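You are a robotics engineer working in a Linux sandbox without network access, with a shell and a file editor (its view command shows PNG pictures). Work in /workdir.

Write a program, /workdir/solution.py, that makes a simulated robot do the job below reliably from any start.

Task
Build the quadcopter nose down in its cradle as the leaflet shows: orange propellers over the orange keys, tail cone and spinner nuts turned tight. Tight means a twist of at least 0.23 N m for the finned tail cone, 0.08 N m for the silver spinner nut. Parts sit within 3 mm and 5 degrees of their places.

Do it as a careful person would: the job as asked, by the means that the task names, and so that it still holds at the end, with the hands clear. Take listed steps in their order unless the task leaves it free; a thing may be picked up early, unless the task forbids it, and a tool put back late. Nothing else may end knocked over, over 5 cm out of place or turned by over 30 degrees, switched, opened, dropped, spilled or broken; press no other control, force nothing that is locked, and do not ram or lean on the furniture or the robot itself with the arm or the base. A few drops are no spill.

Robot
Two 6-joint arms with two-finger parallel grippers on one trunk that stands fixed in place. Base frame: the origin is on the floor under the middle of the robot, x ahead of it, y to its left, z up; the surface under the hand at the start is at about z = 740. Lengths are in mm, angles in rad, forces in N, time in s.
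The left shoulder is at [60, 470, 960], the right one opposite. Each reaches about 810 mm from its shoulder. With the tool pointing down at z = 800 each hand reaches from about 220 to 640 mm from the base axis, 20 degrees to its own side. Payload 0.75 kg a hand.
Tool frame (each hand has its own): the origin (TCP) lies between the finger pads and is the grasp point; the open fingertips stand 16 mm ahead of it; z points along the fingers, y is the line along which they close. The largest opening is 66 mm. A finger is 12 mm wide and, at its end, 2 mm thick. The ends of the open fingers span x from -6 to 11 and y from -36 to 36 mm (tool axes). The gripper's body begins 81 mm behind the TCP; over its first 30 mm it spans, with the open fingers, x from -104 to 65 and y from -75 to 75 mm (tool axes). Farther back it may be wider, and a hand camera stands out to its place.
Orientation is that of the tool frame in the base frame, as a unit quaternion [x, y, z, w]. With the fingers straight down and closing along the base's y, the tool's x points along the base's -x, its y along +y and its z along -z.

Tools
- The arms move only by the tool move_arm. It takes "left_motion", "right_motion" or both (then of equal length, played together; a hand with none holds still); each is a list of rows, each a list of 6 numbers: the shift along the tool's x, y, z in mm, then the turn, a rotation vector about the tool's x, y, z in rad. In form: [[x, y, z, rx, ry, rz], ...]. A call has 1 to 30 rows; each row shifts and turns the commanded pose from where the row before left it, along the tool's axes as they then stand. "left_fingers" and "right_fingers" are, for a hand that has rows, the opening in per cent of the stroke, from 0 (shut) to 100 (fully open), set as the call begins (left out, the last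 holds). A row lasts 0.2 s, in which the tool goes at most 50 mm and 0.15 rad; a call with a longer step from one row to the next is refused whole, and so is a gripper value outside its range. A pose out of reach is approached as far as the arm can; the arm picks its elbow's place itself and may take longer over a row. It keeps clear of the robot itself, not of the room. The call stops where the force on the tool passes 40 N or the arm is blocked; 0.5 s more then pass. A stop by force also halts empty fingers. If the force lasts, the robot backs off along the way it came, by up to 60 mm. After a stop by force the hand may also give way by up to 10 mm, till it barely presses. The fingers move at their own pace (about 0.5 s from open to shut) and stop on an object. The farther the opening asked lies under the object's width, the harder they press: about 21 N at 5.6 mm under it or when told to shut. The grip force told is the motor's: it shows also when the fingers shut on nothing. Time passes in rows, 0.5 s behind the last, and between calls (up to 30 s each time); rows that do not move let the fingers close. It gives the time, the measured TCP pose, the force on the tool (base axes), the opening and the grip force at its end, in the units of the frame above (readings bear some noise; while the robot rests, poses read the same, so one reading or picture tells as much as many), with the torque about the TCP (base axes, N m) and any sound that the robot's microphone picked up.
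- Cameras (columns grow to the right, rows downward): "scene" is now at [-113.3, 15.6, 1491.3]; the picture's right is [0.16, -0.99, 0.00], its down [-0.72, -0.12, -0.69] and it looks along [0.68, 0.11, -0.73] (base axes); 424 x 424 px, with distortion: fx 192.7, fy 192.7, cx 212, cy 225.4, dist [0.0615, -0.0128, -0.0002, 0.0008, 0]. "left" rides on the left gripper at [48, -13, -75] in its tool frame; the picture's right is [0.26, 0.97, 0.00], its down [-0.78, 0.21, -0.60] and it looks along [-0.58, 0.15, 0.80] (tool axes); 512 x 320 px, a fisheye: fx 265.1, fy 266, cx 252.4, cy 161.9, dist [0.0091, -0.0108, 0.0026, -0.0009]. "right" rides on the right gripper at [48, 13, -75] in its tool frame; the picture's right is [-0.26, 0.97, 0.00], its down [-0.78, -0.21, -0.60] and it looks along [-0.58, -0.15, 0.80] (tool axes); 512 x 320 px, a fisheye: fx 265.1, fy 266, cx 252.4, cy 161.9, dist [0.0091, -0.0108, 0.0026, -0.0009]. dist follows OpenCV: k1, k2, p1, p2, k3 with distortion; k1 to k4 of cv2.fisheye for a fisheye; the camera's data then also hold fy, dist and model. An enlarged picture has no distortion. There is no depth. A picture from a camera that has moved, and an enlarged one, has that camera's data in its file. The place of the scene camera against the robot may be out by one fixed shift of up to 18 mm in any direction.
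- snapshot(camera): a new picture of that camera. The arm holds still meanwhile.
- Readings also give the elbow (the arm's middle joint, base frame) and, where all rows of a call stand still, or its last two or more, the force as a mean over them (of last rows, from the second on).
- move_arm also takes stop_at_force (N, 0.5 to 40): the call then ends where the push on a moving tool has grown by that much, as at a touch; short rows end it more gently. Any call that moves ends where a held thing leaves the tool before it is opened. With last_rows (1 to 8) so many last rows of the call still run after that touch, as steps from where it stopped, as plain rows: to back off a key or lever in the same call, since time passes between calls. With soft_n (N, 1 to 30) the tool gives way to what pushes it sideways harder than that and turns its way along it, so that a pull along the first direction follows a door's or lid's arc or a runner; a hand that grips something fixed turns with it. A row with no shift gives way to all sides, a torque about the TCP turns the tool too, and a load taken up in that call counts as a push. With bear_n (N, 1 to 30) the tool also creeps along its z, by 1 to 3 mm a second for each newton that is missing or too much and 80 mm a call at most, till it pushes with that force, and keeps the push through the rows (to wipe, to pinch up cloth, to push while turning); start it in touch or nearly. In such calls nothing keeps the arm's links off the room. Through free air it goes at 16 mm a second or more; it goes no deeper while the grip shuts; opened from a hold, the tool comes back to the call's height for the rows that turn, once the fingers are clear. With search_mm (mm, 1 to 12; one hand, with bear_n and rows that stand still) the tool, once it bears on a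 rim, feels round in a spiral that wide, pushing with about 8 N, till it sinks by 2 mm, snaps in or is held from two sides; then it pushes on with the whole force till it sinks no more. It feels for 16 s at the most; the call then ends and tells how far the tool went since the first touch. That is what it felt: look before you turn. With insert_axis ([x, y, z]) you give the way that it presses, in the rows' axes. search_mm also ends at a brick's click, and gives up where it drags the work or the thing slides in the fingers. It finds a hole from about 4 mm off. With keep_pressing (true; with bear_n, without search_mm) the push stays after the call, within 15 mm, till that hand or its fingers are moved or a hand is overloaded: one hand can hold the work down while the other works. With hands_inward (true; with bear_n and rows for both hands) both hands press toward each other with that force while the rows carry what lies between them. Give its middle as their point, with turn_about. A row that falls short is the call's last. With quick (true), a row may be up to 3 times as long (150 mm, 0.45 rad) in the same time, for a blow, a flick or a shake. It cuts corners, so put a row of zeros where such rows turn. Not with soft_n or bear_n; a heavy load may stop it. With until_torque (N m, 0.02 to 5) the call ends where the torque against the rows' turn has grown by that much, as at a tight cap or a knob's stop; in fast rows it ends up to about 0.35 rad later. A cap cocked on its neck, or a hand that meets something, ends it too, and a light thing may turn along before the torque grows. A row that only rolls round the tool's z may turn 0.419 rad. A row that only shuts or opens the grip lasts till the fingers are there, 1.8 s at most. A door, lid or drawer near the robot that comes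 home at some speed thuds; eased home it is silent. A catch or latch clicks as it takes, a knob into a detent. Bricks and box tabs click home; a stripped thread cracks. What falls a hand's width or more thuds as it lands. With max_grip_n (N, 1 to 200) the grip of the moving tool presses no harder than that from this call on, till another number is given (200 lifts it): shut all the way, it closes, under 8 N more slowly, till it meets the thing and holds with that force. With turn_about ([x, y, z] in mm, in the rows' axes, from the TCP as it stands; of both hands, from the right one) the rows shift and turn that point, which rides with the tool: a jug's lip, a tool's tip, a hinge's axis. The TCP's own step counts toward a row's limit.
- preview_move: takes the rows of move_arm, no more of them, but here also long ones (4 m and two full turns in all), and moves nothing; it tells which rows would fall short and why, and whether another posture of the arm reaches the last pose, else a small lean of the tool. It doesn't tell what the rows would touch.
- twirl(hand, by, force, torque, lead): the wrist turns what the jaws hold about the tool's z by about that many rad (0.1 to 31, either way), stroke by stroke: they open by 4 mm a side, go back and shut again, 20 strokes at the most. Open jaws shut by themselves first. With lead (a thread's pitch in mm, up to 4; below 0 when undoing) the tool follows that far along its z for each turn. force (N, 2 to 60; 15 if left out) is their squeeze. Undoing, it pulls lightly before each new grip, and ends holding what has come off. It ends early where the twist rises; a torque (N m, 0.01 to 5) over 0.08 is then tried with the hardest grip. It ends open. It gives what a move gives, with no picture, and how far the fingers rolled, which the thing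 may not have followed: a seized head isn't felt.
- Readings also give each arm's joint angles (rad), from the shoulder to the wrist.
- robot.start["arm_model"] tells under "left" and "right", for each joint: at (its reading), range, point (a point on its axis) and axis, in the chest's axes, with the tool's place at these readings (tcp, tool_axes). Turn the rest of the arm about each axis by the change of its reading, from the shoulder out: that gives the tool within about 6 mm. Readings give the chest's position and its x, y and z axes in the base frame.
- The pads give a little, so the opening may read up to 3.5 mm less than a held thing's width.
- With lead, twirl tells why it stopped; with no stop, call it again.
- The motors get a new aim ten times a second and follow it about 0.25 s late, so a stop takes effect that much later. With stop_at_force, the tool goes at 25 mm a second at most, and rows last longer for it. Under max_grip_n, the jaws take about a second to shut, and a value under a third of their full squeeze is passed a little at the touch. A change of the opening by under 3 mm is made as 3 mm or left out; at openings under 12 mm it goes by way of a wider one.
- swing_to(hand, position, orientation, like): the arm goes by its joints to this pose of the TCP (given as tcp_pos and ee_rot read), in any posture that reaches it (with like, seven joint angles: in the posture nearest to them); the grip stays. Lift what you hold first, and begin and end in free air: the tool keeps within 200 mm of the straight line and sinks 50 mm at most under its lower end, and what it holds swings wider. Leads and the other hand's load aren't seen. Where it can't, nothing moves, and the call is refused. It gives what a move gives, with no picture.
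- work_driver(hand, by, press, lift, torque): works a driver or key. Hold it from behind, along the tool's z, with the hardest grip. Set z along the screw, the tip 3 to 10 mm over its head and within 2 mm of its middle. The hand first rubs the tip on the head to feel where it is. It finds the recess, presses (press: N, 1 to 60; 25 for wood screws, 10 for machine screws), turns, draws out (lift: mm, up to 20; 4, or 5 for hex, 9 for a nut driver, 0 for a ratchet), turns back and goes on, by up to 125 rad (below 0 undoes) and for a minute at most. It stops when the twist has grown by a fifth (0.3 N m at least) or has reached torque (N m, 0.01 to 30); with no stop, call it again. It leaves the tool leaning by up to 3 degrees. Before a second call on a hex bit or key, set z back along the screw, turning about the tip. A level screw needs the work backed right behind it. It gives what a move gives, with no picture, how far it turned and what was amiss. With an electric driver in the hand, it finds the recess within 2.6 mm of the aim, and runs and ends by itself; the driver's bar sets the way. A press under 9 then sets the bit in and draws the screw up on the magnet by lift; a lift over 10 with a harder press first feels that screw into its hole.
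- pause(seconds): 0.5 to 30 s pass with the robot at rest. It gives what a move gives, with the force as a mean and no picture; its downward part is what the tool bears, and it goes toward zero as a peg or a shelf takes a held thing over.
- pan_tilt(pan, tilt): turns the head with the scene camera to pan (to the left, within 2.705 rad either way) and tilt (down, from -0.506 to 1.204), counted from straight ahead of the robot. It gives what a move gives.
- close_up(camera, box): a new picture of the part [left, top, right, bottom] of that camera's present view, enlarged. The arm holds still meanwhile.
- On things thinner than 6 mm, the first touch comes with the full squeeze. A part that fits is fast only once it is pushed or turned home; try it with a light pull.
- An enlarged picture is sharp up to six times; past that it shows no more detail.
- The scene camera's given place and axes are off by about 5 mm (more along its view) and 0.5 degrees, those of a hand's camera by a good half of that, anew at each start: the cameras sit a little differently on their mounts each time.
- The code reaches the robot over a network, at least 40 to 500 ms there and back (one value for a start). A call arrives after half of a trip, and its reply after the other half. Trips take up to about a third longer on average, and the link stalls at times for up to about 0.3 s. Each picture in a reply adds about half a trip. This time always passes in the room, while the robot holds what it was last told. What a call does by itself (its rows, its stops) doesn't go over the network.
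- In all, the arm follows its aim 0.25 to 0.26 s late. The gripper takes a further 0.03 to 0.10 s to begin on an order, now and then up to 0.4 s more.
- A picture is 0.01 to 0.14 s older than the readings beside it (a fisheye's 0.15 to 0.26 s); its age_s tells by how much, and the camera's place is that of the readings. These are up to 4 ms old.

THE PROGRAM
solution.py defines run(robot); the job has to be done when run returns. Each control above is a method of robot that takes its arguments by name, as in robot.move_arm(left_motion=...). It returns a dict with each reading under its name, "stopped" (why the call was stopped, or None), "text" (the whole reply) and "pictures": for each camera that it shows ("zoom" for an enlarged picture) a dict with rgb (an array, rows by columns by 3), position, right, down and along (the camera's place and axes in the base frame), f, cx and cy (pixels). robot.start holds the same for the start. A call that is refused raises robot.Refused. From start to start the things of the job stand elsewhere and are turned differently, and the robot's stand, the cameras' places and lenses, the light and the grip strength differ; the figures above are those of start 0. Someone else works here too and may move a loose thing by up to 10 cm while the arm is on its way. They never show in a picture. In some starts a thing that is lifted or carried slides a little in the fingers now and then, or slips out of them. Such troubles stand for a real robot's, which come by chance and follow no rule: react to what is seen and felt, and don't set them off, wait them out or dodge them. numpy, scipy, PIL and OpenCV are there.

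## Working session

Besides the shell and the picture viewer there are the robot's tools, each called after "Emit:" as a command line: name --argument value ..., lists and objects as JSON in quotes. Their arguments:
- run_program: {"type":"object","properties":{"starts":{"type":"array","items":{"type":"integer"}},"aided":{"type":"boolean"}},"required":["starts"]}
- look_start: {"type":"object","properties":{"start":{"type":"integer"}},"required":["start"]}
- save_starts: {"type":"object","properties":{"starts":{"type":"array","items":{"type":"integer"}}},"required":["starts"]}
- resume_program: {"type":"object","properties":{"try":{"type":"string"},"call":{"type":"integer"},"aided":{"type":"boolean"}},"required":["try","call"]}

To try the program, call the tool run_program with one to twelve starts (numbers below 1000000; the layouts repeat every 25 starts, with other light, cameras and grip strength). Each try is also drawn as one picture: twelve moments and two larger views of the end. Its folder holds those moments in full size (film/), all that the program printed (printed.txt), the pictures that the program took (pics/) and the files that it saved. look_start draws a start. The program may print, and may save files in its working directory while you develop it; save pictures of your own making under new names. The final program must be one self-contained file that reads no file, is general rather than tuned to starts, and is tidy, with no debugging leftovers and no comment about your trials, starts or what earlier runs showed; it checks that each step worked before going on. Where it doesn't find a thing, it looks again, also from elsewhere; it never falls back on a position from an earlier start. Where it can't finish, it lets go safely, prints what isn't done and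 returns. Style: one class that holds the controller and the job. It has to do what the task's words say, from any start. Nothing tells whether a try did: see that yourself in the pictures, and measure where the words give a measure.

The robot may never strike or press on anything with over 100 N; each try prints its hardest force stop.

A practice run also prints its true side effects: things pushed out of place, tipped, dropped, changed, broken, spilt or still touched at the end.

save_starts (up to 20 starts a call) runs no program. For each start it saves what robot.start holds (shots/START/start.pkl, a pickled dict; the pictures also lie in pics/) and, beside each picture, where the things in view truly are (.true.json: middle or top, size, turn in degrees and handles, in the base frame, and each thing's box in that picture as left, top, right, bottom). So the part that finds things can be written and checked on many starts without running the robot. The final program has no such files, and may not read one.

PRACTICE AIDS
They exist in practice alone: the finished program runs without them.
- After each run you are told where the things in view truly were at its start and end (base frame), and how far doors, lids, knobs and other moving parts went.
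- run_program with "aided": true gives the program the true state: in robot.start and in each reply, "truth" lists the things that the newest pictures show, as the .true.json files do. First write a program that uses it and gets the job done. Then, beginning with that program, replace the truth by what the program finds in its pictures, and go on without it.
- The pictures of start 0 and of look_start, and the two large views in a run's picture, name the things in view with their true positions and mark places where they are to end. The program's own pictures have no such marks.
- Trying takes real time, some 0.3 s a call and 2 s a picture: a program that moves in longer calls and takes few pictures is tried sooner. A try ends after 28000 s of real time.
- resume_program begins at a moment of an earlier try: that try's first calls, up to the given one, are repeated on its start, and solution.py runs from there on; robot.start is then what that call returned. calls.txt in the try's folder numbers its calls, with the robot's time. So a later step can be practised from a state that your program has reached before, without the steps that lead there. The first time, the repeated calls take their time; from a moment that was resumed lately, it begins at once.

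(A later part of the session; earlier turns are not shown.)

```bash
cd /workdir; ls; wc -l src/*.py; cat src/k_screw.py
```

```text
dev
fits
pics
runs
shots
solution.py
src
start0
v
    13 src/_head.py
   170 src/a_geometry.py
   190 src/b_shapes.py
   181 src/c_parts.py
   142 src/c_zkinds.py
   335 src/d_vision.py
   146 src/e_estimate.py
   174 src/f_see.py
   258 src/f_zfind.py
   215 src/g_move.py
   124 src/h_plan.py
   214 src/i_handle.py
   193 src/j_build.py
   190 src/k_screw.py
   190 src/l_job.py
  2735 total

    # ---- turning

    def swing(self, arm, T, track, start, end, wait=0, drift=0 * Z, **options):
        """Swings the tool round the axis of T from one heading of a track to another, after `wait` rows for the fingers."""
        shares = np.r_[np.zeros(wait), eased(np.linalg.norm(gap(track(start), track(end))[3:]) / 0.12)]
        tools = pose(p=np.outer(shares, drift)) @ T @ track(start + (end - start) * shares)
        path = inverse(arm.hand, tools @ inv(arm.pose))
        if (np.isinf(self.strain(arm, path, GIVE + 0.03)).any()
                or np.abs(np.diff(path, axis=0, prepend=[self.joints(arm)])).max() > 1):
            raise Setback(f"the {arm.hand} arm does not reach")
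        return self.follow(arm, path, **options)

    @staticmethod
    def thread_left(seat):
        """By how much the part has yet to be turned till it is home."""
        return 2 * np.pi * KINDS[seat.kind].drop / KINDS[seat.kind].pitch - seat.turned

    def first_turn(self, arm, seat):
        """Starts the held part on its thread."""
        self.park(self.other(arm))
        T, headings = self.seat_pose(seat), np.arange(0, -0.75, -0.1)
        grasp = inv(T) @ self.where(arm)
        costs = self.hold_costs(arm, T @ pose(rz(headings)) @ grasp, round(arm.grip_width), 0, self.obstacles(but=[arm.held]))
        end = headings[np.isfinite(np.maximum.accumulate(costs[1:])).sum()]
        self.swing(arm, T @ shift(0, 0, end * KINDS[seat.kind].pitch / (2 * np.pi) - 0.7), about_z(grasp), 0, end, free=False)

    def twist_cone(self, seat):
        """Grips the cone between its fins and turns it on. Tells whether it stayed behind the hand, as a tight one does."""
        thing, grasps, lead = seat.part, grasps_of("cone"), KINDS["cone"].pitch / (2 * np.pi)
        left = max(self.thread_left(seat), 0)
        angles = np.arange(0, left + 0.45, 0.13)[:16]
        costs = np.maximum.accumulate(self.options(thing, self.where(thing) @ pose(rz(-angles)), self.obstacles(but=[thing]), 0, 15),
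                                      axis=1) + np.where(grasps.costs < LOOSE, grasps.costs, np.inf)
        worth = (5 * angles - 20 * (angles < 0.2))[:, None, None] - costs - self.rng.uniform(0, 0.3 * self.setbacks, costs.shape)
        if np.isinf(worth.max()):
            raise Setback("no hand can turn the cone")
        side, last, turn, number = np.unravel_index(worth.argmax(), worth.shape)
        arm, angle, behind = self.arms[side], 0, 0
        self.park(self.other(arm))
        self.grip(arm, thing, turn, number)
        self.shaken(thing)
        self.look(arm.camera, thing, self.base(seat))
        T, before = self.seat_pose(seat), self.where(thing)
        grasp = inv(T) @ self.where(arm)
        while angle < angles[last] and behind < 0.06:
            by = min(max(left - 0.17 - angle, 0.05), angles[last] - angle + 0.01)
            self.swing(arm, T @ shift(0, 0, -lead * min(angle + by, left)), about_z(grasp), -angle, -angle - by, free=False)
            angle += by
            thing.pose = thing.pose @ pose(rz(-by), (0, 0, -lead * by))
            self.loosen(thing, spread(0.3, (0.3, 0.3, 2 + 10 * by)))
            self.shaken(self.base(seat))
            if not self.look(arm.camera, thing, slack=spread(1, (1, 1, 10))):
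                break
            behind = wrap(angle + gap(before, self.where(thing))[5])
            self.say(f'   twist {57.3 * angle:.1f} behind {57.3 * behind:.1f}', self.last[arm.hand + '_wrist_torque'], arm.opening)  # DEV
        self.set_fingers(arm, STROKE)
        self.back_off(arm)
        return behind >= 0.06

    def screw_cone(self, seat):
        """Turns the cone till it stops, and sees that it is down and has come to the end of its thread."""
        stopped = False
        for tried in range(10):
            height = self.gauge(seat, 0.3).height
            seat.turned = -gap(self.seat_pose(seat), self.where(seat.part))[5]
            if stopped and height < 2 and self.thread_left(seat) < 0.1 * tried:
                return
            if height > KINDS["cone"].drop + 2:
                self.press(seat)
            else:
                stopped = self.twist_cone(seat)
        raise Setback("the cone does not get tight")

    def best_arc(self, seat):
        """The hand, the track and the range of headings that turn a nut best in one stroke, and a heading in that range
        at which the hand can come and go."""
        T, best, pace = self.seat_pose(seat, 1), SimpleNamespace(worth=0), np.radians(2.5)
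        obstacles = self.obstacles(but=[each.part for each in self.seats if each.on is seat.on])
        lengths = np.arange(64)
        runs = (np.arange(144)[:, None] + lengths) % 144

        @functools.cache
        def ease(side, tilt, roll):
            arm = self.arms[side]
            q = inverse(arm.hand, T @ nut_grasps(pace * np.arange(144), tilt, roll))
            eases = (np.isfinite(self.strain(arm, q)) * (np.abs(q - np.roll(q, 1, 0)).max(1) < 0.2)
                     * np.interp(q[:, 2] - arm.errors[2] - STRETCHED, (0, 0.01, 0.12, 0.3), (0, 0.15, 0.6, 1)))
            eases[eases > 0] *= np.interp(self.clearance(arm, q[eases > 0], obstacles, 8, NUT_OPENING), (1, 3, 8), (0, 0.15, 1))
            return eases

        for (tilt, rock, roll), (side, arm) in itertools.product(NUT_HOLDS, enumerate(self.arms)):
            if (rock or roll) and best.worth > 0.3:
                break
            last, middle, first = eases = [ease(side, tilt + k * rock, -k * roll) for k in (-1, 0, 1)]
            worth = np.min([np.minimum.accumulate(np.max(eases, 0)[runs], 1), last[runs[:, 0 * lengths]],
                            middle[runs[:, lengths // 2]], first[runs]], axis=0) * (lengths > 1)
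            turns = pace * lengths + np.radians(2 * roll) * np.cos(np.radians(tilt))
            worth *= (np.maximum(turns - NUT_SLACK, turns / 20) * (1 - abs(tilt) / 190) * (1 - abs(rock) / 70 - roll / 30)
                      * self.rng.uniform(0.9 ** self.setbacks, 1))
            if worth.max() > best.worth:
                end, length = pace * np.array(np.unravel_index(worth.argmax(), worth.shape))
                track, gates = nut_track(end, length, tilt, rock, roll), end + length * np.linspace(0, 1, 13)
                backed = inverse(arm.hand, T @ track(gates) @ shift(0, 0, -28))
                spare, strain = self.clearance(arm, backed, obstacles, 14, NUT_OPENING), self.strain(arm, backed)
                if np.isfinite((merits := np.where(spare > 1, spare - 3 * strain, -np.inf)).max()):
                    best = SimpleNamespace(worth=worth.max(), arm=arm, track=track, end=end, start=end + length,
                                           gate=gates[merits.argmax()])
                    best.hold = tilt, rock, roll  # DEV
        if not best.worth:
            raise Setback("no hand can turn the nut")
        return best

    def nut_axis(self, seat):
        """Where the nut should stand by the count of its turns."""
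        return self.seat_pose(seat, KINDS["nut"].pitch / (2 * np.pi) * max(self.thread_left(seat), 0))

    def stroke(self, seat, arc, start, end, look):
        """Takes the open fingers back to `start`, and turns the nut from there; it also draws the craft to the middle
        of its play. Gives by how much the hand turned, how wide the nut is between the fingers, and the wrist's torque."""
        arm, nut, wing = arc.arm, seat.part, self.base(seat)
        self.swing(arm, self.nut_axis(seat), arc.track, arc.heading, start, 2, opening=NUT_OPENING)
        if look:
            self.reset(nut, wing, inv(self.where(wing)) @ self.nut_axis(seat), spread((0.2, 0.2, 0.7), (1, 1, 0.1)))
            self.shaken(wing)
            if [self.look(arm.camera, each) for each in (wing, nut)] == [False, False]:
                raise Setback("the nut is not seen on its motor")
        self.settle(arm, self.nut_axis(seat) @ arc.track(start), (PAD_X, 0, 13), 1.6)
        arc.heading, before, astray = end, self.where(arm), (self.seat_pose(seat) - self.ideal_pose(seat))[:3, 3]
        reply = self.swing(arm, shift(0, 0, -0.7) @ self.nut_axis(seat), arc.track, start, end, 3,
                           np.clip(-astray / 2, -1.5, 1.5) - 0.5 * Z, opening=0, free=False)
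        self.say(f'   stroke {57.3 * self.thread_left(seat):.0f}', (self.where(arm) - self.nut_axis(seat) @ arc.track(end))[:3, 3], arm.opening, self.last[arm.hand + '_wrist_torque'], self.spied('nut', self.middle(nut)), 'astray', astray)  # DEV
        if not 11.5 < arm.opening < 18:
            raise Setback("the fingers missed the nut")
        turn = np.angle(complex(*before[:2, 1]) / complex(*self.where(arm)[:2, 1]))
        return max(turn - 0.01, 0.03), arm.opening, reply[arm.hand + "_wrist_torque"][2]

    def twist_nut(self, seat):
        """Runs the nut down its thread, and goes on in short strokes till it stands still while the fingers slide round it.

        The nut has eight flats, so its width between the fingers changes from stroke to stroke while it turns. A width
        that stays means a tight nut if the wrist feels a load or the fingers end off the flats; else the strokes
        may be too short to get past the flats."""
        arc, strokes, running, recent, early = self.best_arc(seat), [], [], [], False
        arm, arc.heading = arc.arm, arc.gate
        self.say('arc', arm.hand, arc.hold, np.degrees([arc.start, arc.end, arc.gate]), np.degrees(seat.turned))  # DEV
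        self.park(self.other(arm))
        self.reach(arm, self.nut_axis(seat) @ arc.track(arc.gate) @ shift(0, 0, -28), NUT_OPENING)
        self.look(arm.camera, self.base(seat), seat.part)
        self.slide(arm, self.nut_axis(seat) @ arc.track(arc.gate))
        stalls = 0
        while (left := self.thread_left(seat)) > -3 * np.pi:
            headings = np.linspace(arc.end, arc.start, 30)
            elbows = inverse(arm.hand, self.nut_axis(seat) @ arc.track(headings))[:, 2] - arm.errors[2]
            headings = headings[elbows > STRETCHED - 0.03]
            if len(headings) < 10 or stalls > 6:
                raise Setback(f"the {arm.hand} hand does not turn the nut")
            length = min(max(left - 1.5, 0.6), np.ptp(headings))
            start, end = headings[0] + length * np.array([0.7 if left < 0 and len(strokes) % 3 == 0 else 1, 0.35 * early])
            turn, width, twist = stroke = self.stroke(seat, arc, start, end, len(strokes) % 3 == 0)
            strokes.append(stroke)
            running += [twist] if left > 2.5 else []
            recent = recent[-6:] + [stroke] if turn < 0.7 else []
            seat.turned += turn
            self.setbacks *= len(strokes) != 20
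            turns, widths, twists = np.reshape(recent, (-1, 3)).T
            if len(recent) == 7 and np.ptp(widths) < 0.5:
                felt = len(running) > 3 and np.median(twists) > np.median(running[-12:]) + 0.055
                self.say('   still', felt, widths, twists, min(each[1] for each in strokes))  # DEV
                if not felt and widths.min() < min(each[1] for each in strokes) + 0.25:
                    seat.turned -= turns.sum()
                    recent, early, stalls = [], left < 0 and not early, stalls + 1
                elif left < 0:
                    break
        self.swing(arm, self.nut_axis(seat), arc.track, arc.heading, arc.gate, 2, opening=NUT_OPENING)
        self.back_off(arm, 28)

    def screw_nut(self, seat):
        """Turns the nut tight; while it is seen to stand above its seat, the count of its turns is put back."""
        part = KINDS["nut"]
        self.gauge(seat, 0.3)
        for _ in range(4):
            self.twist_nut(seat)
            if any((height := self.gauge(seat, 0.25).height) < 1.3 for _ in range(2)):
                return
            seat.turned = 2 * np.pi * max(part.drop - height, 0) / part.pitch
        raise Setback("the nut does not get tight")

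    def spied(self, *details):   # DEV
        pass   # DEV
```

```bash
cd /workdir; cat src/l_job.py; cat src/c_zkinds.py
```

```text
    # ---- the job

    def add_seat(self, kind, on, T):
        self.seats.append(SimpleNamespace(number=len(self.seats), kind=kind, on=on, pose=T, part=None, done=False))
        return self.seats[-1]

    def lay_out(self):
        """The seats of all parts, each on the one that bears it. The fuselage's keys lie along its x."""
        body = self.add_seat("fuselage", None, shift(0, 0, 184.3))
        for k in range(4):
            wing = self.add_seat("wing", body, pose(rz(k * np.pi / 2)) @ shift(105.1, 0, 0))
            self.add_seat("white propeller" if k % 2 else "orange propeller", wing, shift(0, 0, 18.1))
            self.add_seat("nut", wing, shift(0, 0, 24.9))
        for kind, z in (("pack", -70), ("controller", -8), ("cone", 0)):
            self.add_seat(kind, body, shift(0, 0, z))

    def next_seat(self):
        """In the leaflet's order; within a step the farthest first, while nothing stands before it."""
        def rank(seat):
            spot = self.seat_pose(seat)[:3, 3]
            return STEPS[seat.kind], seat.part is None, -np.linalg.norm(spot - shoulder(self.nearest_arm(spot).hand))

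        return min((seat for seat in self.seats if not seat.done), key=rank, default=None)

    def ghost(self, seat):
        return shape_of(*KINDS[seat.kind].model), self.seat_pose(seat)

    def prospects(self, thing, *seats):
        """The obstacles among which the part will lie when its step has come and those seats are taken, too."""
        step_number = STEPS[thing.kind]
        return self.obstacles(but=[thing, *(each for each in self.lying() if STEPS[each.kind] < step_number)],
                              ghosts=[self.ghost(seat) for seat in self.seats
                                      if seat.part is None and (STEPS[seat.kind] < step_number or seat in seats)])

    def choose(self, seat):
        """The part for the seat: the one in hand, else the one that the growing craft would bar most."""
        parts = [thing for thing in self.named(seat.kind) if not thing.fitted]
        if not parts:
            raise Setback(f"no {seat.kind} is found")
        for thing in filter(self.holder, parts):
            return thing
        costs = np.array([self.pick_costs(thing, fine=0).min() for thing in parts])
        if np.isinf(costs.min()):
            return self.uncover(parts, seat)
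        if seat.kind == "wing":
            wings = [each for each in self.seats if each.kind == "wing"]
            later = np.array([self.pick_costs(thing, self.prospects(thing, *wings)).min() for thing in parts])
            costs -= 2 * (later - costs.clip(0, 20)).clip(0, 5)
        return parts[(costs + self.rng.uniform(0, 0.1 + 1.5 * self.setbacks, len(parts))).argmin()]

    def uncover(self, parts, seat):
        """Moves away a neighbour that keeps the hands from one of the parts, and gives that part."""
        for thing, neighbour in sorted(itertools.product(parts, self.lying()),
                                       key=lambda pair: np.linalg.norm(self.middle(pair[0]) - self.middle(pair[1])))[:10]:
            if (neighbour is not thing and np.isfinite(self.pick_costs(neighbour).min())
                    and np.isfinite(self.pick_costs(thing, self.obstacles(but=[thing, neighbour])).min())):
                self.move_aside(neighbour, self.prospects(neighbour, seat))
                return thing
        return self.rng.choice(parts)

    def clear_site(self, seat, chosen):
        """Moves away the parts that lie in the seat's way, or that no hand would get at under the craft."""
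        shape, T = self.ghost(seat)
        for thing in self.lying():
            if thing is not chosen and thing.moves < 3:
                obstacles = self.prospects(thing, seat)
                later = self.pick_costs(thing, obstacles).min()
                in_way = room(shape, T[None], gather([(thing.shape, self.where(thing))]), 8)[0] < 8
                if in_way or later > 4 and later > self.pick_costs(thing, fine=0).min() + 2.5:
                    thing.moves += 1
                    self.move_aside(thing, obstacles)

    def install(self, seat):
        for arm in self.arms:
            if arm.held and (arm.held.kind != seat.kind or seat.part):
                self.move_aside(arm.held, self.prospects(arm.held, seat))
        if seat.part is None:
            thing = self.choose(seat)
            if STEPS[seat.kind] <= STEPS["wing"] and not self.holder(thing):
                self.clear_site(seat, thing)
            self.fit(thing, seat)
        {"cone": self.screw_cone, "nut": self.screw_nut}.get(seat.kind, self.secure)(seat)
        seat.done = True

    def forget(self, thing):
        """Gives a part up for lost; it will be sought, first where it was."""
        self.hint = self.middle(thing)
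        self.attach(thing, None)
        self.things.remove(thing)

    def note_loss(self, arm):
        """The hand has lost its part. If that was over its seat, it may be in it."""
        thing, seat = arm.held, self.next_seat()
        arm.held = None
        if seat and seat.kind == thing.kind and seat.part is None:
            stand = self.standing(thing, seat)
            if stand.off < 8 and stand.height < KINDS[seat.kind].stroke + KINDS[seat.kind].hover + 10:
                return self.take_seat(thing, seat)
        self.forget(thing)

    def withdraw(self, arm):
        """Takes the hand out of whatever it was doing."""
        arm.way = []
        for _ in range(3 if arm.held else 1):
            if arm.held and arm.opening < arm.grip_width - 3:
                self.note_loss(arm)
            if arm.held is None and arm.squeeze > 5:
                self.set_fingers(arm, min(arm.opening + SPARE, STROKE))
            if self.clearance(arm, self.joints(arm)[None], self.obstacles(arm), 8, arm.opening, self.load(arm)) < 8:
                with contextlib.suppress(Setback):
                    self.lift(arm) if arm.held else self.back_off(arm, 30)

    def recover(self):
        """After a setback: clears the hands, and makes sure anew of where everything is."""
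        arms = sorted(self.arms, key=lambda arm: arm.held is not None)
        for arm in arms:
            self.withdraw(arm)
        for arm in arms:
            if arm.held is None:
                self.park(arm)
            elif self.check_hold(arm) is False and not self.look(arm.camera, arm.held, slack=9 * self.slip(arm)):
                if not self.look(self.scene, arm.held, slack=9 * self.slip(arm)) and arm.grip_width < 6:
                    self.note_loss(arm)
        for thing in self.lying():
            if self.look(self.scene, thing, slack=spread(3, 6)) is False:
                thing.sure = False
        if any(map(self.missing, PARTS)):
            self.scan_table()
        self.take_stock()

    def look_over(self):
        """Sees that the parts on the outside are still in their seats; the others are to be done again."""
        for arm in self.arms:
            self.park(arm)
        for seat in self.seats:
            if seat.kind not in ("pack", "controller"):
                self.shaken(seat.part)
                if self.look(self.scene, seat.part) is False:
                    seat.done = self.gauge(seat).height < 2.5

    def attempt(self, task):
        """Does a task, anew after setbacks."""
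        self.setbacks = 0
        while self.setbacks < 10 and self.patience:
            try:
                if self.setbacks and self.seats:
                    self.recover()
                return task()
            except (Setback, self.robot.Refused, ValueError) as error:
                print(f"Setback: {error}.")
                self.troubled(error)  # DEV
                self.setbacks, self.patience = self.setbacks + 1, self.patience - 1
        raise Setback("too many setbacks")

    def troubled(self, error):   # DEV
        pass   # DEV

    def advance(self):
        if seat := self.next_seat():
            self.say('SEAT', seat.number, seat.kind, self.seat_pose(seat)[:3, 3])  # DEV
            self.install(seat)
        if self.next_seat() is None:
            self.look_over()

    def leave(self):
        """Puts down what the hands hold, and takes them clear."""
        for _, arm in itertools.product(range(3), self.arms):
            with contextlib.suppress(Setback, self.robot.Refused, ValueError):
                self.withdraw(arm)
                if arm.held:
                    self.move_aside(arm.held, self.obstacles(but=[arm.held]))
                self.park(arm)

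    def build(self):
        try:
            self.attempt(self.get_ready)
            self.lay_out()
            for _ in range(3 * len(self.seats)):
                if self.next_seat():
                    self.attempt(self.advance)
        except Setback as error:
            print(f"Giving up: {error}.")
        self.leave()
        undone = [seat.kind for seat in self.seats if not seat.done] if self.seats else ["the whole craft"]
        print(f"Not done: {', '.join(undone)}." if undone else "The quadcopter is built.")


def run(robot):
    Builder(robot).build()
# ---------------------------------------------------------------- how the parts are held and where they go

PAD_X, FINGERTIP = 3.1, 16.0      # the middle of the fingertips in the tool's axes
SPARE = 12.0      # by how much the fingers open wider than the part
LOOSE = 1.5      # the cost of a grasp that will do to carry a part, but not to fit it


def pinches(point, headings, width, depth, cost=0.0, tilts=48, frame=np.eye(3)):
    """Grasps that close level, along each heading, on a point `depth` behind the fingertips, from all round."""
    turns = frame @ rz(np.asarray(headings, float) - np.pi / 2)[:, None] @ ry(np.arange(tilts) * 2 * np.pi / tilts)
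    return [(T, width, cost, depth) for T in (pose(turns, point) @ shift(-PAD_X, 0, depth - FINGERTIP)).reshape(-1, 4, 4)]


def pokes(point):
    """Poses in which the lowest edge of the shut fingertips touches the point from above."""
    tilts = np.radians([-60, -45, -30, -15, 15, 30, 45, 60])
    edges = pose(p=np.outer(4.9 * np.sign(tilts), X) + (PAD_X, 0, FINGERTIP))
    return (pose(rz(EVERY_WAY)[:, None] @ ry(np.pi - tilts), point) @ inv(edges)).reshape(-1, 4, 4)


def nut_grasps(headings, tilts, rolls):
    turns = rz(headings) @ ry(np.radians(180 + tilts)) @ rz(np.radians(rolls))
    return pose(turns, 7.5 * Z) @ shift(-PAD_X, 0, 3 - FINGERTIP)


def nut_track(end, length, tilt, rock, roll):
    """The grasps, by heading, of a stroke in which the tool rocks and rolls."""
    def track(headings):
        share = 2 * (headings - end) / length - 1
        return nut_grasps(headings, tilt + rock * share, -roll * share)

    return track


def about_z(grasp):
    """The track of a grasp that goes round the z axis: its poses by heading."""
    return lambda headings: pose(rz(headings)) @ grasp


def kind(model, turns=1, grasps=(), **more):
    """`turns` is the part's symmetry; the grasps are those of one sector."""
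    return SimpleNamespace(**{"model": model, "turns": pose(rz(np.arange(turns) * 2 * np.pi / turns)), "grasps": grasps,
                              "swivel": np.pi, "pitch": 0, "play": 0, "flip": None, **more})


def play(point, mm, degrees):
    """The covariance of a pose that is loose about a point."""
    A = adjoint(pose(p=point))
    return A @ spread(mm, degrees) @ A.T


ACROSS = (np.pi / 2, -np.pi / 2)

# weight: its centre; rests: which of its directions may point down on the table, and stable: what it costs to put
# it down on the first of these; lead: the point that enters first; stroke: how far above its seat that is; drop: how far above
# it the part may be let go; hover: the height above the mouth from which it comes; spins: how many ways round it fits;
# top: where to push it home; pitch: of its thread; flip: a turn that only its colours betray; keys: its orange points
KINDS = {
    "cradle": kind((cradle_model,), 2, rests=[-Z], flip=pose(rz(np.pi / 2)), keys=mirrored(circle(2.5, 7.6, 12) + 46.5 * X, 0)),
    "fuselage": kind((fuselage_model,), 2,
                     [g for z in (-16, -32, -70, -108) for g in pinches((0, 0, z), EVERY_WAY[:12], 56, 12, tilts=24)],
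                     weight=(0, 0, -80), rests=[Z, Y, (0.7, 0.7, 0), (-0.7, 0.7, 0)], stable=(0,), lead=(0, 0, -101), stroke=28,
                     drop=2, hover=85, spins=2, top=(15, 15, 0), play=play((0, 0, -85), (0.2, 0.2, 0.4), 0.7), flip=pose(rz(np.pi / 2)),
                     keys=mirrored([(x, y, z) for x, y in ((31, 3), (33, 1)) for z in range(-95, -60, 6)], 0, 1)),
    "wing": kind((wing_model,), 1,
                 [g for x in (-66, -58, -48, -38, -28) for g in pinches((x, 0, -18), ACROSS, 9, 3)]
                 + pinches((0, 0, 7), EVERY_WAY, 28.8, 6, 1.4, 24) + pinches((0, 0, -8), EVERY_WAY, 27.6, 6, LOOSE, 24)
                 + [g for x, z, width in ((-34, -17.3, 32), (-55, -21, 39.5))
                    for g in pinches((x, 0, z), ACROSS, width, 3, LOOSE, frame=ry(-0.167) @ rx(np.pi / 2))],
                 weight=(-20, 0, -5), rests=[(-0.092, 0.996, 0), (-0.092, -0.996, 0), (0.15, 0, -0.989)], stable=(0, 0),
                 lead=(-84.5, 0, -50.2), stroke=50.2, drop=32, hover=15, spins=1, top=(-81, 0, 0),
                 play=play((-84, 0, -25), 0.4, (0.6, 0.6, 2))),
    "pack": kind((pack_model,), 4,
                 [g for z in (12, 31, 49, 56) for g in pinches((0, 0, z), [0], 30.4, 5) + pinches((0, 0, z), [np.pi / 4], 39.7, 4, LOOSE)],
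                 weight=(0, 0, 30), rests=[-Z, X, Z], stable=(0, 0, 0), lead=(0, 0, 0), stroke=70, drop=35, hover=20, spins=4, top=(0, 0, 61.3),
                 flip=pose(rx(np.pi), 61.3 * Z)),
    "controller": kind((controller_model,), 4,
                       pinches((0, 0, 20), [0], 27.6, 4) + pinches((0, 0, 9.5), EVERY_WAY[:6], 46, 3, LOOSE),
                       weight=(0, 0, 10), rests=[-Z, Z], stable=(0,), lead=(0, 0, 0), stroke=8.3, drop=0, hover=20, spins=4, top=(0, 0, 25.6)),
    "cone": kind((cone_model,), 4,
                 pinches((0, 0, 14), EVERY_WAY[:6], 55.5, 7) + pinches((0, 0, 22), EVERY_WAY[:6], 53, 6, 0.8)
                 + pinches((35, 0, 59), ACROSS, 3, 3, LOOSE),
                 weight=(0, 0, 25), rests=[-Z, (1, 1, -0.12)], stable=(0,), lead=(0, 0, 0), stroke=17.5, drop=3, hover=20, spins=24,
                 top=(0, 0, 55), pitch=12),
    **{colour + " propeller": kind((propeller_model, colour, hand), 2,
                                   pinches((0, 0, 3.4), [np.pi / 2], 13.7, 3) + pinches((0, 0, 6), [np.pi / 2], 13.7, 3, 1.2, 96),
                                   weight=(0, 0, 3), rests=[-Z, Z], stable=(0,), lead=(0, 0, 0), stroke=14.3, drop=5, hover=20,
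                                   spins=24, top=(10, 0, 5))
       for colour, hand in (("orange", 1), ("white", -1))},
    "nut": kind((nut_model,), 24, pinches((0, 0, 6), [0], 16, 3) + pinches((0, 0, 8), [0], 16, 3, 0.5),
                weight=(0, 0, 7), rests=[-Z, X], stable=(0, 4), lead=(0, 0, 0), stroke=7.1, drop=4.8, hover=20, spins=24, top=(0, 0, 5),
                pitch=0.8),
    "tray": kind((tray_model,), 2, rests=[-Z]),
    "rack": kind((rack_model,), rests=[-Z]),
    "leaflet": kind((leaflet_model,), rests=[-Z], swivel=0.4),
    "bin": kind((bin_model,), rests=[-Z], swivel=0.4),
    "spool": kind((spool_model,), 24, rests=[-Z]),
    "post": kind((post_model,))}

# Ways to hold a nut for turning, in degrees: the tool's tilt and, where the room is scant, by how much it rocks and rolls
# either way in the course of a stroke.
NUT_HOLDS = [(tilt, rock, roll) for rock, roll in itertools.product((0, 3, -3, 6, -6, 9, -9), (0, 4))
             for tilt in (0, 10, 20, 30, 36, *range(42, 73, 3)) if tilt > 40 or rock == roll == 0 for tilt in {tilt, -tilt}]
NUT_OPENING = 24.0
NUT_SLACK = 0.15      # by so much the shutting fingers may turn the nut back, onto its flats

# What there is to find, in the order of the search: how many, and which tint they have over what share of them.
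STOCK = {"leaflet": (1, "pale", 0.5), "cradle": (1, "grey", 0.3), "rack": (1, "grey", 0.7), "tray": (1, "grey", 0.6),
         "bin": (1, "blue", 0.5), "spool": (1, "dark", 0.4),
         "fuselage": (1, "dark", 0.6), "pack": (1, "green", 0.15), "controller": (1, "blue", 0.4), "cone": (1, "dark", 0.7),
         "wing": (4, "dark", 0.45), "orange propeller": (2, "orange", 0.45), "white propeller": (2, "white", 0.35),
         "nut": (4, "shiny", 0.08)}
PARTS = [name for name in STOCK if KINDS[name].grasps]
STEPS = {"fuselage": 2, "wing": 3, "pack": 4, "controller": 5, "cone": 6, "orange propeller": 7, "white propeller": 7,
         "nut": 8}      # as on the leaflet


def table_spots(pitch, reach):
    """A grid of the places (x, y) that lie within that reach of a shoulder."""
    spots = np.mgrid[205:60 + reach:pitch, 20 - reach:reach - 20:pitch].reshape(2, -1).T
    return spots[cdist(spots, [shoulder(hand)[:2] for hand in HANDS]).min(1) < reach]


def resting(name, down):
    """The pose of a part that rests on z = 0 with that direction down, and its middle over the origin."""
    shape, R = shape_of(*KINDS[name].model), aim(0, -np.asarray(down), (1, 0.001, 0.001))[:3, :3].T
    return pose(R, np.r_[-R[:2] @ shape.middle, -(shape.corners @ R[2]).min()])


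@functools.cache
def grasps_of(name):
    """All grasps of a part that leave it room between the fingers, as arrays (turns, grasps of a sector)."""
    part = KINDS[name]
    poses, widths, costs, depths = map(np.array, zip(*part.grasps))
    body, fits = gather([(shape_of(*part.model), np.eye(4))]), np.ones(len(poses), bool)
    for width in np.unique(widths):
        i = widths == width
        fits[i] = ((room(fingers_shape(round(width + 3)), poses[i], body, 1) > 0.4)
                   & (np.minimum(*(room(shape_of(palm_model, side), poses[i], body, 5) for side in (1, -1))) > 4))
        for back in (0, 12, 24, 40):
            fits[i] &= room(fingers_shape(round(min(width + SPARE, STROKE))), poses[i] @ shift(0, 0, -back), body, 3) > 2
    return SimpleNamespace(poses=part.turns[:, None] @ poses[fits], widths=widths[fits], costs=costs[fits], depths=depths[fits])
```

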